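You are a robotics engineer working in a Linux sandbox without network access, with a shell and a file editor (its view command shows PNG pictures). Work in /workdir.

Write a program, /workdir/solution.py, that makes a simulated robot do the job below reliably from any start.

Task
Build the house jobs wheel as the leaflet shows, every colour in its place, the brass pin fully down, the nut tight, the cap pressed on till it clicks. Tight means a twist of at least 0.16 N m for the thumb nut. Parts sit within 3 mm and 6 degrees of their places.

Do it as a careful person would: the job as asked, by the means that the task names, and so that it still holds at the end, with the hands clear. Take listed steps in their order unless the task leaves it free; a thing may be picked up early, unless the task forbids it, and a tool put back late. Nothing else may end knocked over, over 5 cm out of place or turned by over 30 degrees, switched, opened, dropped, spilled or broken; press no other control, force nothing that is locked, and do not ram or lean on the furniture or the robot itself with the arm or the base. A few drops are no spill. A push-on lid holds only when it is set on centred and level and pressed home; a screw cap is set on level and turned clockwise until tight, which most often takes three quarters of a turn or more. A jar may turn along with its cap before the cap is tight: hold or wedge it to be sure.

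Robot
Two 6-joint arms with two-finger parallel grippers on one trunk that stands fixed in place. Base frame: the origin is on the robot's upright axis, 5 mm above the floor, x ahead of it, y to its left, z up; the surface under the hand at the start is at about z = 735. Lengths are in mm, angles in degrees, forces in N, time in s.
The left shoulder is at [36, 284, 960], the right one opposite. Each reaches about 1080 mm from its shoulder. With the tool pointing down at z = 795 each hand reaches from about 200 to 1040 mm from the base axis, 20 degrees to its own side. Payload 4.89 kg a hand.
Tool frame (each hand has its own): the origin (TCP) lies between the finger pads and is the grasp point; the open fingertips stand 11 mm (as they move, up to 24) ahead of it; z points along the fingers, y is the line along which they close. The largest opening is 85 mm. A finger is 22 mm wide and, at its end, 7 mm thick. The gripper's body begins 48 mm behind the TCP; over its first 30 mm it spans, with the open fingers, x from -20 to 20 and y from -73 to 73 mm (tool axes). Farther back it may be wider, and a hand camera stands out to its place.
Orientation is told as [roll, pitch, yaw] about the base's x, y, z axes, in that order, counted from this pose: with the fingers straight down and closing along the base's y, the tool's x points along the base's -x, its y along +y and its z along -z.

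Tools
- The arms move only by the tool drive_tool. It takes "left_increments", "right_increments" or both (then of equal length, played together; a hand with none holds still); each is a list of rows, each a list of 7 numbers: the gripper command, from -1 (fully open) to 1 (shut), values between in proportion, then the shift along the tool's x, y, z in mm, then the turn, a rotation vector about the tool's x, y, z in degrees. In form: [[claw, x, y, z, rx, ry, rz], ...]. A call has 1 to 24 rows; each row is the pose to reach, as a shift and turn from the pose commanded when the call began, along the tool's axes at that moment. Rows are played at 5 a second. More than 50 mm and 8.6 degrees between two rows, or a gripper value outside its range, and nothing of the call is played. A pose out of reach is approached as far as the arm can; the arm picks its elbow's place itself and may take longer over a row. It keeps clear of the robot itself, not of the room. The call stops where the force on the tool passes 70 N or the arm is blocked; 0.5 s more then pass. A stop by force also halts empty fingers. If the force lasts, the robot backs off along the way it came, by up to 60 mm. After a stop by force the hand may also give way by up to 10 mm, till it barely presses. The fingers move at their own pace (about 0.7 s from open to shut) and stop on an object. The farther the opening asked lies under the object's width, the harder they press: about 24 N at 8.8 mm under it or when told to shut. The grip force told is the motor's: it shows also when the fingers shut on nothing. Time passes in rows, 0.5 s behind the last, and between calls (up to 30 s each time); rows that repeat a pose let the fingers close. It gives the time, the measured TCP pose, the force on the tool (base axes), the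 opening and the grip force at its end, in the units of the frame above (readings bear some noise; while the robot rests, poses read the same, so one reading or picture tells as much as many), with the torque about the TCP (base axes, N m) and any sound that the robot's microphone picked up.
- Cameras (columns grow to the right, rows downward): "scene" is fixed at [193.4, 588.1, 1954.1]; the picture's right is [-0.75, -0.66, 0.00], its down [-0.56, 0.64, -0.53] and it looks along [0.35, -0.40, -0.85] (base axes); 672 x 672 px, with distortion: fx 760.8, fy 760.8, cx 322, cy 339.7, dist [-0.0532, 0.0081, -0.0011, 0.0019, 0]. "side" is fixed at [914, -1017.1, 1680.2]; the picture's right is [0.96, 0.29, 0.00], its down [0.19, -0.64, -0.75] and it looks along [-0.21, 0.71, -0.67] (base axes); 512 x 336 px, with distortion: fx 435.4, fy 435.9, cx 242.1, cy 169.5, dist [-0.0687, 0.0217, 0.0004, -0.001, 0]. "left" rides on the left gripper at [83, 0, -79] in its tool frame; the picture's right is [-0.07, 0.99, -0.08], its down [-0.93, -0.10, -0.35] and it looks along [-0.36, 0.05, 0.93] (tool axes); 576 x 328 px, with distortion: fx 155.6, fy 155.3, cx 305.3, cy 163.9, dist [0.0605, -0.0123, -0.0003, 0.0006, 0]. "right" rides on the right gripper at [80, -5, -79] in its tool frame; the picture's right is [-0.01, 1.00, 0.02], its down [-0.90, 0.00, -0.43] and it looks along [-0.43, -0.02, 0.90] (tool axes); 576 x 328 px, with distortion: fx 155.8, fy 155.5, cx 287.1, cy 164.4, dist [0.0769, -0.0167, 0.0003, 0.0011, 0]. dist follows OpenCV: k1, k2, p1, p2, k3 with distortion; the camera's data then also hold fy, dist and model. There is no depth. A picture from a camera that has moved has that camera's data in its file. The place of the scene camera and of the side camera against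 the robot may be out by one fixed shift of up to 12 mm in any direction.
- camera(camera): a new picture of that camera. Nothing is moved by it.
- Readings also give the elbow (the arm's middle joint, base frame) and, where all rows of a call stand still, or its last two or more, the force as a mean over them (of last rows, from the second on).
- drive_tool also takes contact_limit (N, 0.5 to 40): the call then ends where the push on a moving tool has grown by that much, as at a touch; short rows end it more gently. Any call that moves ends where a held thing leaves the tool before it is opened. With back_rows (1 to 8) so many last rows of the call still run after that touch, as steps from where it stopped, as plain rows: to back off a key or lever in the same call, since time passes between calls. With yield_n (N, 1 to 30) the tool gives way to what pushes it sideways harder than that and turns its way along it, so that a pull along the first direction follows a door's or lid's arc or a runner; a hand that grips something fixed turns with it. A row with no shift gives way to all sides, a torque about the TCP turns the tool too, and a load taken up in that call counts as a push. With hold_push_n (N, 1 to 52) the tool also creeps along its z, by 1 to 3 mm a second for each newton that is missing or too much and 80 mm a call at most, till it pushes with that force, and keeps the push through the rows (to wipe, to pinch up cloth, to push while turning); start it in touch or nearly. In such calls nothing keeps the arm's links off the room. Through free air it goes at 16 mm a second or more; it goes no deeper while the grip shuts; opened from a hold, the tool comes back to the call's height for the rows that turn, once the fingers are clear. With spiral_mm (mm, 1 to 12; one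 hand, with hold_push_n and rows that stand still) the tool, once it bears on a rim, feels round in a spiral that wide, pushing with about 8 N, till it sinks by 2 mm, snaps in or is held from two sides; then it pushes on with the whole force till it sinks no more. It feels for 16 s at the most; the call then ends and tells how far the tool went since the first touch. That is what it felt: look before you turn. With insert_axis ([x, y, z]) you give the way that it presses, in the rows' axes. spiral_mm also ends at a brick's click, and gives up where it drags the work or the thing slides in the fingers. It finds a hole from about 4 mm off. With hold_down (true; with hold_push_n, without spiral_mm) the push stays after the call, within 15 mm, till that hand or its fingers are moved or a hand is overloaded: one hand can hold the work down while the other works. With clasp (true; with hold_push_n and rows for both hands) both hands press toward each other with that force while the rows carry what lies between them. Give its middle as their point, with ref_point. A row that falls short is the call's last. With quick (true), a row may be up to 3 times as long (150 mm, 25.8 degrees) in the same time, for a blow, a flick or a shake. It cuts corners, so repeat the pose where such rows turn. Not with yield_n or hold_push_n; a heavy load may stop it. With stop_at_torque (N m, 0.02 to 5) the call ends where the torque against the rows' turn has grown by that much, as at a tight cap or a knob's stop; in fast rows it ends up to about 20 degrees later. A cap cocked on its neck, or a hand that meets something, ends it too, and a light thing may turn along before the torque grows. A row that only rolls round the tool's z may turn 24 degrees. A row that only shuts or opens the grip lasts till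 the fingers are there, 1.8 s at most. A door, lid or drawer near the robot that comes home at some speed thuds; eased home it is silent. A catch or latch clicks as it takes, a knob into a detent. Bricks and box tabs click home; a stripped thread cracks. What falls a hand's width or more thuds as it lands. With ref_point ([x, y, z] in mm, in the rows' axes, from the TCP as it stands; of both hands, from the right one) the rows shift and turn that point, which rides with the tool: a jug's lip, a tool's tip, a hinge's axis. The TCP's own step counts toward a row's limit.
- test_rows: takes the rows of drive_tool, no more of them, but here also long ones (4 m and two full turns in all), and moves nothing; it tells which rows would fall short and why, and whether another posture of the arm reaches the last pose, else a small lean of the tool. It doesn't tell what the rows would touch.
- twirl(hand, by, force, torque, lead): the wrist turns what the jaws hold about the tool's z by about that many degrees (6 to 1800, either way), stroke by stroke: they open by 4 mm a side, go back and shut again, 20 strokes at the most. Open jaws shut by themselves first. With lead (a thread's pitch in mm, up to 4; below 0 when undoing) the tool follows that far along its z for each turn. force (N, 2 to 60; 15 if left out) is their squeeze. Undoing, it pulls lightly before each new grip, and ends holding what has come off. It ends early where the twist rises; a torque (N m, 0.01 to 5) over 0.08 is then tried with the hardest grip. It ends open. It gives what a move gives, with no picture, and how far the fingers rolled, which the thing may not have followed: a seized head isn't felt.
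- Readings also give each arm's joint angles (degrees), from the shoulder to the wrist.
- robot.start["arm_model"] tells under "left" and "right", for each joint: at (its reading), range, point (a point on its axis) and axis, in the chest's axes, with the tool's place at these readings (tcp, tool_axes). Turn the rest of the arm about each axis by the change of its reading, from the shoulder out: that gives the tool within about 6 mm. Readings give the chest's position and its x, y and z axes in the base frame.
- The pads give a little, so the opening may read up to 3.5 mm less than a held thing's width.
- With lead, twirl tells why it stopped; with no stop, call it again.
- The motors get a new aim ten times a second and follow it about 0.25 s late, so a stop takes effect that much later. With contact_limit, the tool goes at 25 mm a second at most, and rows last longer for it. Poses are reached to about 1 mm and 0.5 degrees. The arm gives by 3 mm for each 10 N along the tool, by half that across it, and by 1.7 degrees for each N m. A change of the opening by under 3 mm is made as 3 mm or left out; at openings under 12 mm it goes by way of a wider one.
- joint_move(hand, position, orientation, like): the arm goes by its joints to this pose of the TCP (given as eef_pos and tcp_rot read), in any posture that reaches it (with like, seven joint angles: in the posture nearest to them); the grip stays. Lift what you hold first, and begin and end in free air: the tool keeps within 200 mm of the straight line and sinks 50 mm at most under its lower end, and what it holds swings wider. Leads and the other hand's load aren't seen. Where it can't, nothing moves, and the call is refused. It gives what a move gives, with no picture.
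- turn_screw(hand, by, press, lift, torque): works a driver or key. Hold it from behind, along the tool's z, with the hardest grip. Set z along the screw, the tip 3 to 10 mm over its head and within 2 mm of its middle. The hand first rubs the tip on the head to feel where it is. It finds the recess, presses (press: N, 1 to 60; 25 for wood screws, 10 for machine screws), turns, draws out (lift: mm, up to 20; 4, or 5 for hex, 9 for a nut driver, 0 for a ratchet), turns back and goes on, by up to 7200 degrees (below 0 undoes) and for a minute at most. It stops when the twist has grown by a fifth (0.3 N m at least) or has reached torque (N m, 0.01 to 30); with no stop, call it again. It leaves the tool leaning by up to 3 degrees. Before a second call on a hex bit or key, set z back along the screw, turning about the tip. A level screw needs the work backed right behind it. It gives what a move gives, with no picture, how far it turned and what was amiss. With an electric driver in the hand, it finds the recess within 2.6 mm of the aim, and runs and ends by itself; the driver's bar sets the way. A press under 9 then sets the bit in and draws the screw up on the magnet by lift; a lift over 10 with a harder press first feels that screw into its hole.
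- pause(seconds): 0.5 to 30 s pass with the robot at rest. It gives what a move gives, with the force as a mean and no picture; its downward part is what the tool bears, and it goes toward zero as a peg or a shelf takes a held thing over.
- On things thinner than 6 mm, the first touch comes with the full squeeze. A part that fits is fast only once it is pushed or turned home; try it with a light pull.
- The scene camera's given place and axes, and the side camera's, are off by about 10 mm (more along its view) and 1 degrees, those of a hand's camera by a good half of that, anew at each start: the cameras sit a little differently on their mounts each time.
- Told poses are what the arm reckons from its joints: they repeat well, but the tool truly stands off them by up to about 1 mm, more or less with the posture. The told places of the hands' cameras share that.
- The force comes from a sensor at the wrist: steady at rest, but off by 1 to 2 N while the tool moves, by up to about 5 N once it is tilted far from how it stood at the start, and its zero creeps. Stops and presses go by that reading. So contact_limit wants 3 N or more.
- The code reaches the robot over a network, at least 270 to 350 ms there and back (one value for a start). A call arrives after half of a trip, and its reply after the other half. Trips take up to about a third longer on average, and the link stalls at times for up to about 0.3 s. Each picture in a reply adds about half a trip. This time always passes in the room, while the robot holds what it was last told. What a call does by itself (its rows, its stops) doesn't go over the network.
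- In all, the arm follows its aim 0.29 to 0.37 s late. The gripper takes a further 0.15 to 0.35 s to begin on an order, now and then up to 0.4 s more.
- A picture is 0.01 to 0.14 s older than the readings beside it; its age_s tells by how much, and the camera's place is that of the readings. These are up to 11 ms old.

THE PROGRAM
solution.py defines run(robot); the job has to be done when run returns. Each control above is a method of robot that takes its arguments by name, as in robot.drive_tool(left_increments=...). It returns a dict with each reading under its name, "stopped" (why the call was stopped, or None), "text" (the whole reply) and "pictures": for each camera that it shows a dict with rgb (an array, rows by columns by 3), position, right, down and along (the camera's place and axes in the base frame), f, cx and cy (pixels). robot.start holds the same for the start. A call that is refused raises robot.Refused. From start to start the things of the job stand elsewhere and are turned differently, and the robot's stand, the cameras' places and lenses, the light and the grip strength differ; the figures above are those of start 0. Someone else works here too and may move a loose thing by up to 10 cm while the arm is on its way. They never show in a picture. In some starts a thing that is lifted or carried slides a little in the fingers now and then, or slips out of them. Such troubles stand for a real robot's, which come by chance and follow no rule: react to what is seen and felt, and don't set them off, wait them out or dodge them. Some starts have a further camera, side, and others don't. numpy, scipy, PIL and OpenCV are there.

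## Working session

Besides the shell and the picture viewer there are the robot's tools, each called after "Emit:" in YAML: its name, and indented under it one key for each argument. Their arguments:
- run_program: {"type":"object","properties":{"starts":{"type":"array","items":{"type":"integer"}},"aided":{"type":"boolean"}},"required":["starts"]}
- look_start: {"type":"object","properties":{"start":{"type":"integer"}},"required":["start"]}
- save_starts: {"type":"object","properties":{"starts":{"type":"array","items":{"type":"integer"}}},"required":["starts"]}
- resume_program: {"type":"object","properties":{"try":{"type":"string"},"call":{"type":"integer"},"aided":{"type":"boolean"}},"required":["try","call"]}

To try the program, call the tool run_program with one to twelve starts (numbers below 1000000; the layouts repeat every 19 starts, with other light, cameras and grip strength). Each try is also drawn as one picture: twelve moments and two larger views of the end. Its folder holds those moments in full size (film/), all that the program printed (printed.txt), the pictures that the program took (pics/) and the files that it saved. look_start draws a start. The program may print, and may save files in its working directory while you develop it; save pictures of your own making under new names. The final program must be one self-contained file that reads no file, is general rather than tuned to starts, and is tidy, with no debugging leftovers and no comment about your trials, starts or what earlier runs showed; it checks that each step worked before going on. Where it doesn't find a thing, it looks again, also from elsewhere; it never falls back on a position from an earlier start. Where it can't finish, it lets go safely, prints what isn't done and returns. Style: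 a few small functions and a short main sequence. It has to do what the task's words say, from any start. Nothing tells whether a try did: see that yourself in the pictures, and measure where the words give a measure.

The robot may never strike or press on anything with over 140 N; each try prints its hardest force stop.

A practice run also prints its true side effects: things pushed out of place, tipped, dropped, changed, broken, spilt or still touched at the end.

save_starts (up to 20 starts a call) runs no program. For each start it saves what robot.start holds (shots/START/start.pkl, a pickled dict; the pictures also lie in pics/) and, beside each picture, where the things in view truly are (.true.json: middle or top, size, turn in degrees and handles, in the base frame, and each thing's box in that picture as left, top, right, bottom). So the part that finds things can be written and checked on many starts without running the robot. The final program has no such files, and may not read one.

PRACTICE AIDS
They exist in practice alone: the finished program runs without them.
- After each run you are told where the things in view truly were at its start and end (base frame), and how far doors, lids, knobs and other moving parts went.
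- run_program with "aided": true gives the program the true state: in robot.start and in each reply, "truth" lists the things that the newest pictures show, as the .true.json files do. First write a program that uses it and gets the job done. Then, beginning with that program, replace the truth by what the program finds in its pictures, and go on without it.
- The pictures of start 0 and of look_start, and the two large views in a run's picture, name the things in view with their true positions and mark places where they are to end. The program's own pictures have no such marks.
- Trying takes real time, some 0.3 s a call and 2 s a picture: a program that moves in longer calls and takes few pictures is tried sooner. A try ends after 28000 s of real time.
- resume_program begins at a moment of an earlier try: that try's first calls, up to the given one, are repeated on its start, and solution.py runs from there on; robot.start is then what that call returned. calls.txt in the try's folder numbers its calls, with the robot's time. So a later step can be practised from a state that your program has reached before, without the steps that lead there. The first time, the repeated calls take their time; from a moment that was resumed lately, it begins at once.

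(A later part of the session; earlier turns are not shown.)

```bash
cd /workdir; cat dev/sol.py | sed -n 1,420p
```

```text
"""Builds the house jobs wheel that the leaflet shows.

Lengths are in mm and angles in degrees. A pose is a 4 x 4 matrix; a thing's pose also holds its scale, so that
drawing sizes apply within it. A hand's z points from the TCP to the wrist, and its camera sits on its -x side.
"""
import re
from collections import namedtuple
from contextlib import suppress
from itertools import chain, permutations, product

import cv2
import numpy as np
from numpy.linalg import inv, norm
from scipy.ndimage import gaussian_filter1d
from scipy.optimize import least_squares
from scipy.spatial.transform import Rotation

UP = np.array([0, 0, 1.0])
X, Y, Z, ROLL, PITCH, YAW, SCALE = range(7)
QUARTERS = np.arange(4) * 90
TRAVEL = 140  # height of the TCP over the table between two places
REACH = 795  # longest stretch from the shoulder to the wrist
SLACK = 12  # how much wider than a part the fingers open
GIVE = .45  # how far the arm's aim lies beyond the hand for each newton of push
TWIST = .25  # N m, with which the nut is tightened
WRIST = [0, 0, 242]  # where the wrist lies in the hand's frame
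HEELS = [[-105, 0, 62], [55, 0, 75]]  # the corners of the hand that come lowest when it leans
# Yaw, pitch, distance and sideways shift of the views that calibrate a camera.
STATIONS = ((0, -32, 230), (-90, 8, 230), (-60, -22, 210), (25, -10, 180, -110), (25, -10, 180, 110), (0, -10, 330),
            (70, -22, 210), (100, 8, 230))


class Trouble(Exception):
    """A step could not be done."""


# ---------------------------------------------------------------- geometry

def frame(at=(0, 0, 0), yaw=0, pitch=0):
    (cy, cp), (sy, sp) = np.cos(np.radians([yaw, pitch])), np.sin(np.radians([yaw, pitch]))
    return np.array([[cy * cp, -sy, cy * sp, at[0]], [sy * cp, cy, sy * sp, at[1]], [-sp, 0, cp, at[2]], [0, 0, 0, 1]])


def nudge(amounts, axes=range(6)):
    """The change of pose by these amounts along these axes; SCALE counts in percent."""
    change = np.zeros(7)
    change[list(axes)] = amounts
    pose = frame(change[:3])
    pose[:3, :3] = cv2.Rodrigues(np.radians(change[3:6]))[0] * (1 + change[SCALE] / 100)
    return pose


def scaling(scale):
    return np.diag([scale, scale, scale, 1])


def difference(start, end):
    """The shift and rotation vector that lead from one pose to another, in the first one's axes."""
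    change = inv(start) @ end
    return np.r_[change[:3, 3], Rotation.from_matrix(change[:3, :3]).as_rotvec(degrees=True)]


def raised(pose, height):
    return frame(height * UP) @ pose


def apply(pose, points):
    return np.asarray(points) @ pose[:3, :3].T + pose[:3, 3]


def heading(pose):
    return np.degrees(np.arctan2(pose[1, 0], pose[0, 0]))


def unit(vectors):
    return vectors / (norm(vectors, axis=-1, keepdims=True) + 1e-9)


def polar(radius, angle, z=0):
    return np.stack(np.broadcast_arrays(radius * np.cos(np.radians(angle)), radius * np.sin(np.radians(angle)), z), -1)


def circle(radius, z=0, corners=24):
    return polar(radius, np.arange(corners) * 360 / corners, z)


def oblong(near, far, half_width, z=0):
    return np.array([[near, -half_width, z], [far, -half_width, z], [far, half_width, z], [near, half_width, z]])


def grid(centre, half, step):
    ticks = [np.arange(-span, span + step / 2, step) for span in np.broadcast_to(half, 2)]
    return np.stack(np.meshgrid(*ticks, [0]), -1)[:, :, 0] + centre


def tip(opening):
    """How far the fingertips stand ahead of the TCP."""
    return np.sqrt(57 ** 2 - (opening / 2 - 6) ** 2) - 32.9


def hand_boxes(opening):
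    """The low and the high corners of boxes round one half of a hand: pad, finger, links, palm, camera and wrist."""
    half, end = opening / 2, -tip(opening)
    return np.stack([([-11, half, end], [11, half + 8, 40]), ([-14, half, end + 28], [14, half + 22, 60]),
                     ([-20, half, end + 42], [20, half + 32, 80]), ([-20, -9, 48], [20, half + 9, 80]),
                     ([-105, -9, 62], [55, 45, 125]), ([-55, -9, 125], [55, 55, 300])], 1)


def room(pose, opening, points):
    """How far a hand at this pose stays from the nearest of the points."""
    (low, high), local = hand_boxes(opening), apply(inv(pose), points)[:, None]
    local[..., Y] = abs(local[..., Y])
    beyond = np.maximum(low - local, local - high)
    return (norm(beyond.clip(0), axis=-1) + beyond.max(-1).clip(None, 0)).min(initial=np.inf)


# ---------------------------------------------------------------- the kit

# Colours are log ratios to the grey table. Hues: angle, tolerance and strength. Greys: least and most lightness.
# Tints are the channel weights that make a colour stand out.
HUES = {'teal': (-176, 20, .7), 'blue': (-145, 20, .7), 'purple': (-78, 35, .4), 'red': (3, 22, 1),
        'orange': (36, 16, 1.1), 'yellow': (50, 22, 1.1), 'green': (120, 35, .45), 'wood': (45, 28, .36)}
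GREYS = {'white': (.2, 9), 'grey': (-.1, .6), 'black': (-9, -.15)}
CHROMA = np.exp(2j * np.pi / 3 * np.arange(3))
TINTS = {colour: (CHROMA / np.exp(1j * np.radians(hue))).real / strength for colour, (hue, _, strength) in HUES.items()}
TINTS.update(white=(.75, .75, .75), grey=(-2.5, 1.5, 6), black=(-1, -1, -1), pale=(2, 1.4, -.6),
             yellow=(.5, .25, -1.1), orange=(.8, -.5, -.5))


def looks(colour, shades):
    chroma, light = shades @ CHROMA, shades.mean(-1)
    if colour in GREYS:
        return (abs(chroma) < .22) & (light > GREYS[colour][0]) & (light < GREYS[colour][1])
    hue, tolerance, strength = HUES[colour]
    return (abs(np.angle(chroma / np.exp(1j * np.radians(hue)), deg=True)) < tolerance) & (abs(chroma) > .4 * strength)


def loop(corners, wall=0, hole=False):
    """Segments round a top face, which lies to their left. An end holds x, y, z, normal, wall height and hole."""
    sides = zip(corners, np.roll(corners, -1, 0))
    points = np.concatenate([np.linspace(a, b, int(norm(b - a) / 10) + 1, endpoint=False) for a, b in sides])
    normals = unit(np.cross(np.roll(points, -1, 0) - np.roll(points, 1, 0), UP)[:, :2])
    ends = np.c_[points, normals, np.tile([wall, hole], (len(points), 1))]
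    return np.stack([ends, np.roll(ends, -1, 0)], 1)


def holes(radius, centres):
    return np.concatenate([loop(circle(radius, 0, 8)[::-1] + centre, hole=True) for centre in centres])


def shell(shape, margin):
    """Rings round a shape at its foot, at half its height and at its top."""
    rim = shape.outline[shape.outline[:, 0, 6] == 0, 0]
    return np.array([np.c_[rim[:, :2] + margin * rim[:, 3:5], share * rim[:, Z]] for share in (0, .5, 1)])


def turns(step, span=360):
    return [frame(yaw=yaw) for yaw in range(0, span, step)]


# A way in which a thing rests: its outline, the step and the variants to seek it with, the height of the fingertips
# and the holds to take it with, how far short of its seat it is let go, and the thing's own upright frame.
Shape = namedtuple('Shape', 'colour outline step variants low holds rest upright',
                   defaults=(2, [frame()], 1.5, turns(15), 0, frame()))
# A part: its shapes, its width in the grip, its height, how far it slips on, the turns that it may end in, and the
# push that the fingertips then give it.
Part = namedtuple('Part', 'shapes width height depth turns force', defaults=(turns(15), 0))


def lying(colour, profile, held_at, rest):
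    """The shape of a round part on its side, from its radii along its length. A rounded wall holds minus its radius."""
    side, radius = np.multiply(profile, [1, -1]) - [held_at, 0], np.max(profile, 0)[1]
    corners = np.c_[np.r_[side, side[::-1] * [1, -1]], np.full(2 * len(side), radius)]
    outline = loop(np.linspace(corners, np.roll(corners, -1, 0), 3, endpoint=False, axis=1).reshape(-1, 3))
    along, across = outline[..., X], outline[..., Y]
    flanks, radii = along[:, 0] != along[:, 1], (side[:, Y] * (along[..., None] == side[:, X])).min(-1)
    bulge = np.sqrt((radii ** 2 - across ** 2).clip(0)) * ~flanks[:, None]
    outline[..., Z], outline[..., 5] = radius + bulge, 2 * bulge
    outline[flanks, :, 3:6] = np.stack([0 * across, np.sign(across), -abs(across)], -1)[flanks]
    return Shape(colour, outline, 2, turns(12), 1.5, turns(180), rest, frame([-held_at, 0, radius], 0, 90))


ARC, MID = np.linspace(-41, 41, 19), np.array([102.2, 0, 0])
PLATE = np.r_[loop(np.r_[polar(125.2, ARC, 9), polar(79.2, -ARC, 9)] - MID, 9),
              holes(3.4, polar(MID[0], np.array([-27, 27]), 9) - MID)]
WHEEL = np.r_[loop(circle(73.2, 8.2, 48)), holes(5.6, polar(56, QUARTERS, 8.2)),
              holes(3.6, polar(36, QUARTERS + 45, 8.2))]
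PLATE_HOLDS = [frame(polar(MID[0], arc) - MID, arc + yaw) for arc in range(-32, 33, 8) for yaw in (90, 270)]
PLATES, PEGS = ('teal', 'black', 'orange', 'purple'), ('blue', 'green', 'yellow', 'red')
PARTS = {
    **{f'{colour} plate': Part([Shape(colour, PLATE, 4, turns(6), holds=PLATE_HOLDS)], 46.4, 9, 7, [frame()])
       for colour in PLATES},
    'spacer': Part([Shape('grey', np.r_[loop(circle(15, 8.8)), holes(4.9, [8.8 * UP])])], 30, 9, 60.6),
    'wheel': Part([Shape('white', WHEEL, 3, turns(5, 90), 10)], 26, 22, 51.6, turns(90)),
    'pin': Part([Shape('yellow', loop(circle(6.4, 38.2, 16), 13), 1.5, low=26.5),
                 lying('yellow', [(0, 2.6), (25, 2.6), (25, 6.4), (38, 6.4)], 30, 10)], 13.4, 38, 25, force=10),
    'washer': Part([Shape('black', loop(circle(13.1, 4.6), 4), low=1)], 26, 5, 29.6),
    'nut': Part([Shape('yellow', np.r_[loop(circle(13.6, 13.8), 6), holes(4.5, [13.5 * UP])], low=4, rest=8.5)],
                27, 14, 25.1),
    'cap': Part([Shape('white', loop(circle(7.8, 12, 16)), 1.5, low=4, rest=3.5),
                 lying('white', [(0, 7.8), (12, 7.8), (15.7, 5)], 11, 3.5)], 15, 16.5, 9.6, force=50),
    **{f'{colour} peg': Part([Shape(colour, loop(circle(9.8, 33.8), 21), low=14, rest=4),
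                              lying(colour, [(0, 4.5), (12, 4.5), (12, 9.8), (34, 9.8)], 23, 4),
                              Shape(colour, loop(circle(9.8, 22), 22), low=3, upright=frame(34 * UP, 0, 180))],
                             20, 33, 12, force=25) for colour in PEGS},
}
SEATS = {'spacer': frame(), 'wheel': frame(9 * UP), 'pin': frame(polar(36, -45, -8)), 'washer': frame(31 * UP),
         'nut': frame(36 * UP), 'cap': frame(51 * UP)}
PEG_SEAT = frame([56, 0, 5])
# The board's frame lies on its top at the post, with x toward the banner. Its bare wood is a square round the post.
RIM = loop(oblong(-135, 165, 135))
WOOD = Shape('wood', loop(oblong(-135, 135, 135)), 8, turns(3, 90))
BOARD = Shape('pale', np.r_[RIM[(abs(RIM.mean(1)[:, :2] - [15, 0]) < [138, 123]).any(1)],
                            loop(oblong(132.6, 158.2, 119.5, 1)[::-1])], 5, turns(90))
# The leaflet's frame lies at the middle of its front edge, from which the page rises with its drawing of the board.
SLOPE = frame(pitch=-60)
PANEL = SLOPE @ frame([45.3, -130, 0]) @ scaling(.247)
PAGE = loop(apply(SLOPE, oblong(0, 330, 220)))
LEAFLET = Shape('white', np.r_[PAGE[PAGE[:, :, Z].max(1) < 85], loop(apply(PANEL, oblong(-135, 165, 135))[::-1])], 5,
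                [nudge(change, [YAW, SCALE]) for change in product(range(-24, 25, 3), range(-16, 10, 2))])
DRAWING = Shape('black', RIM, 5, turns(90))


# ---------------------------------------------------------------- seeing

def camera_pose(picture):
    pose = frame(picture['position'])
    pose[:3, :3] = Rotation.from_matrix(np.transpose([picture[k] for k in ('right', 'down', 'along')])).as_matrix()
    return pose


def silhouette(outline, poses, eye):
    """The outline's segments at these poses, shifted up or down their walls to where the eye sees them end."""
    to_eye = (inv(poses) @ [*eye, 1])[..., None, None, :3] - outline[..., :3]
    facing, wall = (to_eye[..., :2] * outline[..., 3:5]).sum(-1), outline[..., 5]
    steep = (.5 + 2 * facing / (norm(to_eye[..., :2], axis=-1) + 1e-9)).clip(0, 1)
    rounded = -np.tan(np.arctan2(facing, abs(to_eye[..., Z])) / 2)
    points = outline[..., :3] - (wall * np.where(wall < 0, rounded, steep))[..., None] * UP
    return points @ np.swapaxes(poses[..., None, :3, :3], -1, -2) + poses[..., None, None, :3, 3]


class View:
    """A picture from a hand's camera."""

    def __init__(self, picture, hand, mount, opening, table, leaflet):
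        self.lens, self.hand, self.mount, self.leaflet = picture, hand, mount, leaflet
        self.rgb = picture['rgb'].astype(np.float32)
        self.clear = np.pad(np.ones(np.subtract(self.rgb.shape[:2], 8), np.uint8), 4)
        for low, high, side in ((*box, side) for box in zip(*hand_boxes(opening)[:, :3]) for side in (1, -1)):
            self.hide(apply(hand, np.array(list(product(*zip(low - 1, high + 1)))) * [1, side, 1]))
        spots = grid([680, 0, table], (330, 660), 15).reshape(-1, 3)
        colours = self.pixels(self.project(spots[None]))[0][self.sees(spots)].clip(0) + 8
        plain = colours[abs(np.log(colours) @ CHROMA) < .22]
        self.grey = np.median(plain if len(plain) > 9 else self.rgb.reshape(-1, 3) + 8, 0)

    @property
    def eye(self):
        return (self.hand @ self.mount)[:3, 3]

    def project(self, points):
        lens, (k1, k2, p1, p2) = self.lens, self.lens['dist'][:4]
        local = apply(inv(self.hand @ self.mount), points)
        flat = local[..., :2] / local[..., 2:].clip(1)
        r2 = (flat ** 2).sum(-1, keepdims=True).clip(0, (.6 * self.rgb.shape[1] / lens['f']) ** 2)
        gain = 1 + k1 * r2 + k2 * r2 ** 2 + 2 * (flat @ [[p2], [p1]]).clip(-.1, .1)
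        return (flat * gain + r2 * [p2, p1]) * [lens['f'], lens['fy']] + [lens['cx'], lens['cy']]

    def pixels(self, where):
        return cv2.remap(self.rgb, where.astype(np.float32), None, cv2.INTER_CUBIC, borderValue=(np.nan,) * 3)

    def shades(self, where, sought=None):
        """Log ratios to the table's grey. Where the camera is dazzled, a sought colour has the benefit of the doubt."""
        pixels = self.pixels(where).clip(0)
        shades, full = np.log((pixels + 8) / self.grey), pixels > 248
        if sought in HUES:
            return shades + (full & ~full[..., 2:]) * np.float32([.2, .08, 0])
        return shades + .2 * full.all(-1, keepdims=True) if sought == 'white' else shades

    def hide(self, corners):
        cv2.fillConvexPoly(self.clear, cv2.convexHull(np.int32(self.project(corners).round())), 0)

    def sees(self, points):
        """Which of the points lie in the picture, neither behind the fingers nor behind the leaflet."""
        where = np.int32(self.project(points).round().clip(0, np.subtract(self.clear.shape[::-1], 1)))
        seen = self.clear[where[..., 1], where[..., 0]] > 0
        if self.leaflet is not None:
            eye, ends = (apply(inv(self.leaflet @ SLOPE), p) for p in (self.eye, points))
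            through = eye + (ends - eye) * eye[Z] / (eye[Z] - ends[..., Z:])
            seen &= (ends[..., Z] > 0) | (through[..., X] < -3) | (abs(through[..., Y]) > 223)
        return seen

    def across(self, segments):
        """The segments' middles and outward normals in the picture."""
        ends = self.project(segments)
        return ends.mean(-2), unit((ends[..., 1, :] - ends[..., 0, :])[..., ::-1] * [-1, 1])

    def contrast(self, shape, poses):
        """How well the shape stands out at each pose, from 0 to 1."""
        middles, normals = self.across(silhouette(shape.outline, poses, self.eye))
        normals *= (.6 + .8 * shape.step * self.lens['f'] / norm(poses[:, :3, 3] - self.eye, axis=1))[:, None, None]
        inside, outside = (self.shades(middles + side * normals, shape.colour) for side in (-1, 1))
        steps = np.nan_to_num(np.tanh(2 * (inside - outside) @ TINTS[shape.colour]))
        return (steps.clip(0) * looks(shape.colour, inside)).mean(1)

    def edges(self, shape, pose, reach):
        """Seeks the edges within reach pixels: the segments found, their spots and normals, and the count in sight."""
        segments = silhouette(shape.outline, pose, self.eye)
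        (middles, normals), seen = self.across(segments), self.sees(segments.mean(1))
        steps = np.arange(-reach - 1.5, reach + 1.6, .5)
        tints = np.where(shape.outline[:, :1, 6:], TINTS['white'], TINTS[shape.colour])
        lines = (self.pixels(middles[:, None] + steps[:, None] * normals[:, None]) / self.grey * tints).sum(-1)
        falls = np.nan_to_num(-gaussian_filter1d(lines, 1.2, order=1, mode='nearest'))
        steepest = falls[:, 3:-3].argmax(1) + 3
        before, peak, after = (falls[np.arange(len(falls)), steepest + i] for i in (-1, 0, 1))
        seen &= np.isfinite(lines[:, len(steps) // 2])
        found = seen & (peak > np.maximum(before, after)) & (np.minimum(before, after) > .02)
        offsets = steps[steepest] + .25 * (before - after) / np.minimum(before - 2 * peak + after, -1e-6)
        return shape.outline[found], (middles + offsets[:, None] * normals)[found], normals[found], seen.sum()


def candidates(views, shape, places, scale, allowed):
    """Rough scores and poses on a grid of places, from how the shape's top face shows in the views laid together."""
    tops = places + UP * scale * shape.outline[0, 0, Z]
    alike, strength, count = np.zeros((3, *places.shape[:2]), np.float32)
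    for view in views:
        near = np.ix_(abs(tops[:, 0, Y] - view.eye[Y]) < 420, abs(tops[0, :, X] - view.eye[X]) < 420)
        if tops[near].size:
            shades, seen = np.nan_to_num(view.shades(view.project(tops[near]), shape.colour)), view.sees(tops[near])
            alike[near] = np.maximum(alike[near], seen & looks(shape.colour, shades))
            strength[near] += seen * np.tanh(shades @ TINTS[shape.colour])
            count[near] += seen
    for variant in shape.variants:
        variant = variant @ scaling(scale)
        rim, normals = shape.outline[:, 0, :2] / shape.step, shape.outline[:, 0, 3:5]
        cells = np.int32(np.round([rim - normals, rim + normals] @ variant[:2, :2].T))
        inner, outer = kernels = np.zeros((2, *[2 * abs(cells).max() + 1] * 2))
        for kernel, ring in zip(kernels, cells):
            np.add.at(kernel, tuple(ring.T[::-1] + len(kernel) // 2), 1 / len(ring))
        cover = cv2.filter2D(alike, -1, inner, borderType=cv2.BORDER_CONSTANT) * allowed
        scores = cover * cv2.filter2D(strength / count.clip(1), -1, inner - outer, borderType=cv2.BORDER_CONSTANT)
        likely = (cover > .4) & (scores > .05)
        yield scores[likely], variant + np.pad(places[likely][..., None], ((0, 0), (0, 1), (3, 0)))


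def search(views, shape, places, scale=1, allowed=True):
    """Where on a grid of places the views show the shape best: a score and a pose."""
    scores, poses = map(np.concatenate, zip(*candidates(views, shape, places, scale, allowed)))
    if not len(poses):
        return 0, frame(places.mean((0, 1)))
    for keep, stride in ((10000, len(shape.outline) // 12), (1000, 1)):
        poses = poses[np.argsort(-scores)[:keep]]
        sums, counts = np.zeros(len(poses)), np.full(len(poses), .3)
        for view in views:
            tops = poses[:, :3, 3] + UP * scale * shape.outline[0, 0, Z]
            seen = view.sees(tops) & (norm(tops - view.eye, axis=1) < 520)
            if seen.any():
                sums[seen] += view.contrast(shape._replace(outline=shape.outline[::stride]), poses[seen])
                counts[seen] += 1
        scores = sums / counts
    return scores.max(), poses[scores.argmax()]


def fit(views, shape, place, unknowns, reaches, damping=.3):
    """Lays the shape at place(x) on the views' edges: the pose, and the share of edges that agree in the worst view."""
    def misses(x):
        pose = place(x)
        return [((view.project(silhouette(outline, pose, view.eye).mean(1)) - spots) * normals).sum(1)
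                for view, (outline, spots, normals, _) in zip(views, edges)]

    x = np.zeros(unknowns)
    for reach in reaches:
        edges = [view.edges(shape, place(x), reach) for view in views]
        x = x + least_squares(lambda step: np.concatenate([*misses(x + step), damping * step]), 0 * x,
                              loss='cauchy', f_scale=reach / 4, max_nfev=15).x
    return place(x), min(np.sum(abs(miss) < 1.2) / max(edge[3], 8) for miss, edge in zip(misses(x), edges))


def refine(views, shape, pose, axes=(), doubt=1):
    """Fits the shape's place on its level, its yaw if it has one, and any further axes."""
    axes = [X, Y, *axes] + [YAW] * (len(shape.variants) > 1)
    reaches = *np.arange(doubt + .5, 1, -1) * shape.step, 3, 2
    return fit(views, shape, lambda x: pose @ nudge(x, axes), len(axes), reaches)


def best(fits):
    return max(fits, key=lambda fitted: fitted[1])


def align(view, shape, pose):
    """Refines a pose whose yaw may be well off."""
    yaws = (0, -6, 6, -12, 12, -18, 18) if len(shape.variants) > 1 else (0,)
    pose, _ = best(refine([view], shape, pose @ frame(yaw=yaw)) for yaw in yaws)
    return refine([view], shape, pose, doubt=0)


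def in_hand(view, shape, held):
    """A held part's pose in the hand's frame. It may have slid down, and a large one may have turned or sagged."""
    level, large = frame(view.hand[:3, 3], heading(view.hand)), shape.step > 2
    axes, yaws = ([Z, X, Y, YAW, PITCH], (0, -6, 6, -12, 12)) if large else ([Z], (0,))

    def settle(pose, reaches):
        return fit([view], shape, lambda x: level @ nudge(x, axes) @ inv(level) @ pose, len(axes), reaches)

    guesses = [level @ frame(-slip * UP, yaw) @ inv(level) @ view.hand @ held for slip in (0, 3, 6) for yaw in yaws]
    pose, _ = best(settle(guess, (6, 3, 2) if large else (3, 2)) for guess in guesses)
    pose, share = settle(pose, (3, 2))
    log('in hand', share, difference(view.hand @ held, pose))
    return inv(view.hand) @ pose if share > .7 else held


def locate(views, shape, pose, table):
    """Fits a loose part, which may lie on the table, on something else, or aslant."""
    slanted, most = refine(views, shape, pose, [Z, PITCH] + [ROLL] * round(shape.upright[Z, Z]), shape.step - 1)
    flat, share = refine(views, shape, frame(pose[:3, 3], heading(pose)) @ scaling(norm(pose[:3, X])), [Z])
    if flat[Z, 3] < table + 3.5:
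        flat, share = refine(views, shape, raised(flat, table - flat[Z, 3]))
    log('    locate', flat[Z, 3] - table, share, slanted[Z, 3] - table, np.degrees(np.arccos(unit(slanted[:3, Z])[Z])), most)
    aslant = most > max(.7, share + .15) and slanted[Z, 3] > table + 1 and slanted[Z, Z] > .75
    return (slanted, most) if aslant else (flat, share)
```

```bash
cd /workdir; cat dev/sol.py | sed -n 420,780p
```

```text
def calibrate(views, board, mount):
    """Fits the board and the camera's mount to the views together: the pose, the share of edges and the mount."""
    def place(x):
        for view in views:
            view.mount = mount @ nudge(x[5:])
        return board @ nudge(x[:5], [X, Y, Z, YAW, SCALE])

    for shape, reaches in ((BOARD._replace(colour='wood'), (25, 15, 8)), (BOARD, (4, 2))):
        board, share = fit(views, shape, place, 11, reaches, .02)
        mount = views[0].mount
    return board, share, mount


def colour_order(view, drawing, colours, radius, size):
    """The order of four colours round the drawing's post, anticlockwise from the banner, or None if it is unclear."""
    def chroma(spots):
        return np.median(view.shades(view.project(apply(drawing, spots))), 1) @ CHROMA

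    seen = chroma(polar(radius, QUARTERS)[:, None] + circle(size)) - chroma(polar(170, np.r_[70:110, 250:290])[None])
    misfit = {colour: abs(np.angle(seen / np.exp(1j * np.radians(HUES[colour][0])))) if colour in HUES
              else 3 * abs(seen) for colour in colours}
    worst, order = min((norm([misfit[c][i] for i, c in enumerate(order)]), order) for order in permutations(colours))
    log('drawing', abs(seen), worst, order)
    return order if worst < 1.2 else None


def labelled(views, plate):
    """Whether the white letters show on a plate's upper face."""
    spots = apply(plate, grid(9 * UP, (14, 22), 1.5))
    return any(np.ptp(np.nanpercentile(view.shades(view.project(spots)).min(-1), [30, 95])) > .35 for view in views)


def clutter(views, shape, pose, table):
    """Points of the things that stand on the table round a part."""
    points = np.array([grid([*pose[:2, 3], table + height], 120, 3).reshape(-1, 3) for height in (2, 12, 22)])
    filled, empty = np.zeros((2, *points.shape[:2]), bool)
    for view in views:
        where, other = view.project(points), np.ones(view.rgb.shape[:2], np.uint8)
        for ring in shell(shape, 5):
            cv2.fillPoly(other, [np.int32(view.project(apply(pose, ring)) + .5)], 0)
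        shades, seen = view.shades(where), view.sees(points) & view.sees(points + 12 * view.hand[:3, X])
        thing = (abs(shades @ CHROMA) > .2) | (abs(shades.mean(-1) + .12) > .3)
        filled |= seen & thing & (cv2.remap(other, np.float32(where), None, cv2.INTER_NEAREST) > 0)
        empty |= seen & ~thing
    return points[np.logical_and.accumulate(filled & ~empty)]


# ---------------------------------------------------------------- moving

class Hand:
    """An arm with its gripper and its camera. It keeps its own estimate of the board, which shares the arm's errors."""

    def __init__(self, robot, side):
        self.robot, self.side, self.sign = robot, side, 1 if side == 'left' else -1
        self.base = np.add(robot.start['chest position'], robot.start['arm_model'][side]['point'][0])
        self.clicked = False
        self.read(robot.start)
        self.aim, self.opening, self.table, self.board, self.leaflet, self.views = self.pose, 85, 737, None, None, []
        lens = robot.start['pictures'][side]
        self.mount = self.told_mount = inv(self.pose) @ camera_pose(lens)
        self.zoom, self.rear = max(1, lens['f'] / 175), np.arctan(lens['cy'] / lens['fy']) - np.arcsin(self.mount[X, Z])

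    def read(self, reply):
        self.reply, self.width = reply, reply[f'{self.side}_gripper_width']
        self.pose = frame(reply[f'{self.side}_eef_pos'])
        self.pose[:3, :3] = Rotation.from_euler('xyz', reply[f'{self.side}_tcp_rot'], degrees=True).as_matrix()
        for sound in re.findall(r'\b(snap|click|pop)', reply['text'].partition('heard')[2]):
            self.clicked = sound != 'pop'

    @property
    def scale(self):
        return norm(self.board[:3, X])

    def posture(self, pose):
        """How far the arm stretches at this pose, the roll of its last joint, and the height of the forearm's end."""
        wrist, offset = apply(pose, WRIST) - self.base, -127 * self.sign
        bearing = np.arctan2(wrist[Y], wrist[X]) - np.arcsin(offset / max(128, norm(wrist[:2])))
        sideways = np.array([-np.sin(bearing), np.cos(bearing), 0])
        ahead = unit(np.cross(sideways, pose[:3, Z]))
        roll = np.degrees(np.arctan2(-ahead @ pose[:3, Y], ahead @ pose[:3, X]))
        forearm = wrist - 100 * ahead - offset * sideways
        return norm(forearm), roll, self.base[Z] + forearm[Z] - self.table

    def cost(self, pose, opening, things, floor):
        """How awkward a pose is among the points of things, over a floor; infinite if it can't be taken."""
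        (stretch, roll, forearm), lifted = self.posture(pose), self.posture(raised(pose, TRAVEL - 20))[0]
        cramped = norm((apply(pose, WRIST) - self.base)[:2]) < 290 or apply(pose, HEELS)[:, Z].min() < floor + 6
        if cramped or max(stretch, lifted) > REACH or abs(roll) > 168 or forearm < 145 or pose[Z, Z] < .15:
            return np.inf
        page_gap = room(pose, opening, apply(self.leaflet @ SLOPE, grid([165, 0, 0], (165, 220), 22).reshape(-1, 3)))
        gap = min(room(pose, opening, things), page_gap - 12)
        return max(0, 10 - gap) ** 2 + abs(roll) / 30 + 40 * norm(pose[:2, Z]) if page_gap > 6 else np.inf

    def safe(self, pose):
        """The pose, drawn back toward the shoulder till it is in reach and free to turn before the leaflet."""
        sweep = 110 if self.opening else 150
        while self.posture(pose)[0] > REACH or (self.leaflet is not None and apply(
                inv(self.leaflet @ SLOPE) @ pose, [0 * UP, 200 * UP])[:, Z].min() < sweep):
            pose = frame(10 * unit((self.base - pose[:3, 3]) * [1, 1, 0])) @ pose
        return pose

    def between(self, start, end, share):
        """A pose on the way between two others that turns the wrist the way round that its joint allows."""
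        pose = (1 - share) * start + share * end
        pose[:3, :3] = Rotation.align_vectors([pose[:3, Z]], [UP])[0].as_matrix()
        roll = (1 - share) * self.posture(start)[1] + share * self.posture(end)[1]
        return pose @ frame(yaw=roll - self.posture(pose)[1])

    def drive(self, poses, **options):
        """Plays the poses as rows, and tells whether they ran to their end."""
        for first in range(0, len(poses), 24):
            rows = [[1 - self.opening / 42.5, *difference(self.aim, pose) * [-1, 1, -1, -1, 1, -1]]
                    for pose in poses[first:first + 24]]
            self.read(self.robot.drive_tool(**{f'{self.side}_increments': np.array(rows).tolist()}, **options))
            self.aim = poses[first + len(rows) - 1]
            if self.reply['stopped'] or 'out of reach' in self.reply['text']:
                self.aim = self.pose
                return False
        return True

    def follow(self, corners):
        """Moves briskly through the corners."""
        poses = []
        for start, end in zip([self.aim, *corners], corners):
            way = [self.between(start, end, share) for share in np.linspace(0, 1, 9)]
            steps = norm(np.reshape([difference(*pair) for pair in zip(way, way[1:])], (8, 2, 3)), axis=2)
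            if steps.max() > .02:
                rows = int(8 * (steps / [44, 7.6]).max()) + 1
                poses += [self.between(start, end, (row + 1) / rows) for row in range(rows)] + [end]
        self.drive(poses or [self.aim])
        if self.reply['stopped']:
            raise Trouble(self.reply['stopped'])

    def go(self, pose):
        """Travels to a pose: up, across before the leaflet, and down."""
        start, end = (raised(p, max(0, self.table + TRAVEL - p[Z, 3])) for p in (self.aim, pose))
        corners = [start, self.safe(start), self.safe(end), end]
        self.follow([corner for corner in corners if self.posture(corner)[0] < REACH + 5] + [pose])

    def slide(self, pose, pace, limit=4):
        """Moves straight by pace mm a row, and stops at a touch."""
        rows = int(norm(pose[:3, 3] - self.aim[:3, 3]) / pace) + 1
        self.drive([self.between(self.aim, pose, (row + 1) / rows) for row in range(rows)], contact_limit=limit)

    def lower(self, height, pace):
        self.slide(raised(self.aim, height - self.aim[Z, 3]), pace)

    def push(self, force, rows=8, **options):
        """Presses straight down, and goes on pressing till the next move."""
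        down = (self.aim[Z, :3] * [1, -1, 1]).tolist()
        if self.drive([self.aim] * rows, hold_push_n=force, insert_axis=down, **options):
            self.aim = raised(self.pose, -GIVE * self.reply[f'{self.side}_ft_force'][Z])

    def grip(self, opening):
        self.opening = opening
        self.drive([self.aim] * 2)

    def park(self):
        self.go(frame([430, 462 * self.sign, self.table + 300]))

    def look(self):
        picture = self.robot.camera(camera=self.side)['pictures'][self.side]
        self.pose = camera_pose(picture) @ inv(self.told_mount)
        lag = difference(self.aim, self.pose)
        self.aim = self.aim @ nudge(lag - .7 * lag.clip(-.6, .6))
        return View(picture, self.pose, self.mount, self.width, self.table, self.leaflet)

    def look_at(self, point, yaw, pitch, distance, aside=0):
        """A picture of a point from this direction and distance, with room to see what lies behind it."""
        lean = np.clip(30 - np.degrees(self.rear), 5, 25)
        eye = frame(point, yaw, pitch) @ frame([0, aside, distance * self.zoom], 0, lean)
        self.go(self.safe(eye @ frame(-self.mount[:3, 3])))
        return self.look()


class Bench:
    """The two hands, of which one works at a time, what has been built, and where the parts first lay."""

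    def __init__(self, robot):
        self.hands = self.left, self.right = Hand(robot, 'left'), Hand(robot, 'right')
        self.hand, self.built, self.homes = self.left, {}, {}

    def use(self, hand):
        if hand is not self.hand:
            self.hand.park()
            self.hand = hand
        return hand

    def use_over(self, seat):
        """Goes on with a hand that can stand upright over a seat."""
        def strain(hand):
            return max(REACH, hand.posture(frame(apply(hand.board @ seat, 80 * UP)))[0]) + (hand is not self.hand)

        return self.use(min(self.hands, key=strain))

    def assembly(self, floor):
        """Points of the board, its post and the parts on it that stand higher than the floor."""
        points = [grid([15, 0, 0], (150, 135), 10).reshape(-1, 3)] + [circle(4, z, 6) for z in range(10, 61, 10)]
        for name, seat in self.built.items():
            part = PARTS[name]
            margins = range(0, -61 if name == 'wheel' else -11, -10)
            points += [apply(seat, shell(part.shapes[0], margin)[-1]) for margin in margins]
            points += [apply(seat, circle(part.width / 2, part.height, 12))]
        points = apply(self.hand.board, np.concatenate(points))
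        return points[points[:, Z] > floor]


# ---------------------------------------------------------------- finding

def find_wood(views, centre):
    """The score and the rough pose of the board's bare wood, whose size is not yet known."""
    places = grid(centre, 320, WOOD.step)
    return max((search(views, WOOD, places, scale) for scale in (.9, .97, 1.04, 1.11)), key=lambda match: match[0])


def find_board(hand):
    """Finds the board and calibrates the hand's camera on it."""
    for x, y in ((640, 0), (560, 0), (660, 80), (660, -80), (500, 0)):
        hand.go(frame([x, y, hand.table + 310]))
        score, wood = find_wood([hand.look()], [680, 0, hand.table + 14])
        if score > .18:
            views = [hand.look_at(wood[:3, 3] - [15, 0, 0], yaw - 25 * hand.sign, *rest) for yaw, *rest in STATIONS]
            _, wood = find_wood(views, wood[:3, 3])
            board, share, mount = best(calibrate(views, wood @ turn, hand.mount) for turn in turns(90))
            log('calibrated', score, share, board[:3, 3], heading(board), '%.4f' % norm(board[:3, 0]), difference(hand.told_mount, mount))
            if share > .8:
                hand.board, hand.mount, hand.table = board, mount, apply(board, -14 * UP)[Z]
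                for view in views:
                    view.mount = mount
                return views
    raise Trouble('the board was not found')


def read_leaflet(hand, views):
    """Finds the leaflet and reads the orders of the plates and of the pegs from it."""
    middle = hand.board[:3, 3] * [1, 1, 0] + hand.table * UP
    for aside in (0, -80, 80, 0):
        hand.go(hand.safe(frame(middle + [62, aside, 234], 0, -15)))
        views = [*views, hand.look()]
        score, leaflet = search(views, LEAFLET, grid(middle + [250, 0, 3.5], 320, LEAFLET.step))
        if score > .3:
            hand.leaflet = refine(views, LEAFLET, leaflet, [SCALE])[0]
            drawing = hand.leaflet @ PANEL
            pose = frame(drawing[:3, 3], heading(hand.leaflet), -46) @ frame([52, 0, 56])
            hand.go(pose if hand.posture(pose)[0] < REACH else hand.safe(pose))
            view = hand.look()
            view.leaflet = None
            drawing, share = best(refine([view], DRAWING, drawing @ frame([0, y, 0]), [SCALE]) for y in (0, -35, 35))
            log('leaflet', score, hand.leaflet[:3, 3], heading(hand.leaflet), 440 * norm(hand.leaflet[:3, 0]), share)
            orders = colour_order(view, drawing, PLATES, 102, 12), colour_order(view, drawing, PEGS, 56, 4)
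            if share > .75 and all(orders):
                return orders
        hand.go(hand.safe(raised(hand.aim, 50)))
        views, hand.leaflet = [], None
    raise Trouble('the leaflet could not be read')


def survey(hand, shift=0):
    """Takes pictures of the hand's half of the table."""
    hand.views, hand.opening, (x, y, _) = [], 85, hand.board[:3, 3]
    near = min(420, 330 + 260 * np.tan(hand.rear))
    for ahead, aside, pitch in ((x + 60, 0, -15), (x + 75, 280, 0), (x + 185, 470, -20), (640, 470, 0), (560, 200, 0),
                                (near, 60, 0), (near, 430, 0)):
        hand.go(hand.safe(frame([ahead - shift, y + hand.sign * (aside + shift), hand.table + 190], 0, pitch)))
        hand.views.append(hand.look())


def beside(board, points):
    """How far the points lie outside the board's edge."""
    return (abs(apply(inv(board), points)[..., :2] - [15, 0]) - [150, 135]).max(-1)


def matches(hand, views, part, centre, half, levels, barred):
    """The score, pose and shape of the best match round a centre for each of a part's shapes on each level."""
    for shape, level in product(part.shapes, levels):
        middle, span = (hand.board[:3, 3], 240) if level else (centre, half)
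        places = grid([*middle[:2], hand.table + level * hand.scale], span, shape.step)
        allowed = [beside(hand.board, places) < 40 if level else beside(hand.board, places) > 0,
                   (abs(places - centre)[..., :2] <= half).all(-1),
                   (abs(apply(inv(hand.leaflet), places)[..., :2] - [100, 0]) > [103, 223]).any(-1),
                   *(norm((places - spot)[..., :2], axis=-1) > .7 * part.width for spot in barred)]
        if np.all(allowed, 0).any():
            score, pose = search(views, shape, places, hand.scale, np.all(allowed, 0))
            yield score * (.85 if level else 1), pose, shape


def identify(hand, views, part, spot, levels, barred):
    """The shape and pose that fit a part near a spot best, or None. An untouched part most likely stands upright."""
    fits, odds = [], 3 if len(levels) == 1 else 1.25
    for score, guess, shape in matches(hand, views, part, spot, 180, levels, barred):
        pose, share = locate(views, shape, guess, hand.table) if score > .28 else (guess, 0)
        log('  match', score, pose[:3, 3], share, [s is shape for s in part.shapes].index(True))
        if share > .6 and all(norm(pose[:2, 3] - other[:2]) > .7 * part.width for other in barred):
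            fits.append(((shape, pose), score * share * odds ** shape.upright[Z, Z]))
    return best(fits)[0] if fits else None


def look_over(bench, point, opening):
    """Two pictures from above a point, by the hand that suits it."""
    hand, views = bench.use(bench.left if point[Y] + 140 * bench.hand.sign > 0 else bench.right), []
    hand.opening, side = opening, np.sign(hand.aim[Y, 3] - point[Y])
    for aside in (60 * side, -60 * side):
        poses = [frame([*point[:2], hand.table], yaw, pitch) @ frame([20, aside + shift, TRAVEL + 10])
                 for shift, yaw, pitch in product((0, -50, 50), (0, -30, 30), range(0, -41, -10))]
        costs = [hand.cost(pose, opening, np.empty((0, 3)), hand.table + 50)
                 + abs(apply(inv(pose), point)[Y] + aside) / 2 for pose in poses]
        hand.go(poses[np.argmin(costs)] if min(costs) < np.inf else hand.safe(poses[0]))
        views.append(hand.look())
    return views


def find_part(bench, name, tried):
    """Finds a loose part and looks at it from above: its shape, its pose and the pictures."""
    part = PARTS[name]
    for shift in (0, 40, -40):
        for hand in sorted(bench.hands, key=lambda h: h is not bench.hand):
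            if shift or not hand.views:
                survey(bench.use(hand), shift)
        levels = (0, 12, 22, 31) if tried or shift else (0,)
        barred = [(bench.hand.board @ seat)[:3, 3] for other, seat in bench.built.items() if 'plate' not in other]
        barred += [spot for spot in tried if np.sum(norm(tried - spot, axis=1) < 5) > 2 and not shift]
        empty = []
        for _ in range(6):
            rough = [matches(hand, hand.views, part, [690, 270 * hand.sign, 0], (440, 490), levels, barred + empty)
                     for hand in bench.hands]
            score, pose, _ = max(chain(*rough), key=lambda match: match[0])
            for _ in range(2 if score > .23 else 0):
                views, spot = look_over(bench, pose[:3, 3], part.width * bench.hand.scale + SLACK), pose[:3, 3]
                found = identify(bench.hand, views, part, spot, levels, barred)
                log('seek', name, score, spot, found and (found[1][:3, 3], [s is found[0] for s in part.shapes].index(True)))
                if not found:
                    empty.append(spot)
                    break
                shape, pose = found
                if norm(pose[:2, 3] - spot[:2]) < 30:
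                    tried.append(pose[:3, 3])
                    return shape, pose, views
    raise Trouble(f'the {name} was not found')


def see_board(hand, yaw, load=None):
    """Looks at the board with the hand at this yaw, past the points of its load, and notes where the board now is."""
    for height in (TRAVEL - 10, TRAVEL + 30, TRAVEL + 80):
        back = np.clip(175 * hand.scale - (height + 85) * np.tan(hand.rear), 80, 155)
        hand.go(hand.safe(frame(hand.board[:3, 3], yaw) @ frame([80 - back, 0, height])))
        view = hand.look()
        if load is not None:
            view.hide(apply(view.hand, load))
        board, share = refine([view], BOARD, hand.board)
        log('board', share, difference(hand.board, board)[[X, Y, YAW]])
        if share > .8:
            hand.board = board
            return view
        score, wood = search([view], WOOD, grid(hand.board[:3, 3], 320, WOOD.step), hand.scale)
        if score > .1:
            wood = max((wood @ turn for turn in turns(90)), key=lambda pose: pose[:3, X] @ hand.board[:3, X])
            hand.board = refine([view], BOARD, wood, doubt=2)[0]
    raise Trouble('the board was lost from sight')
```

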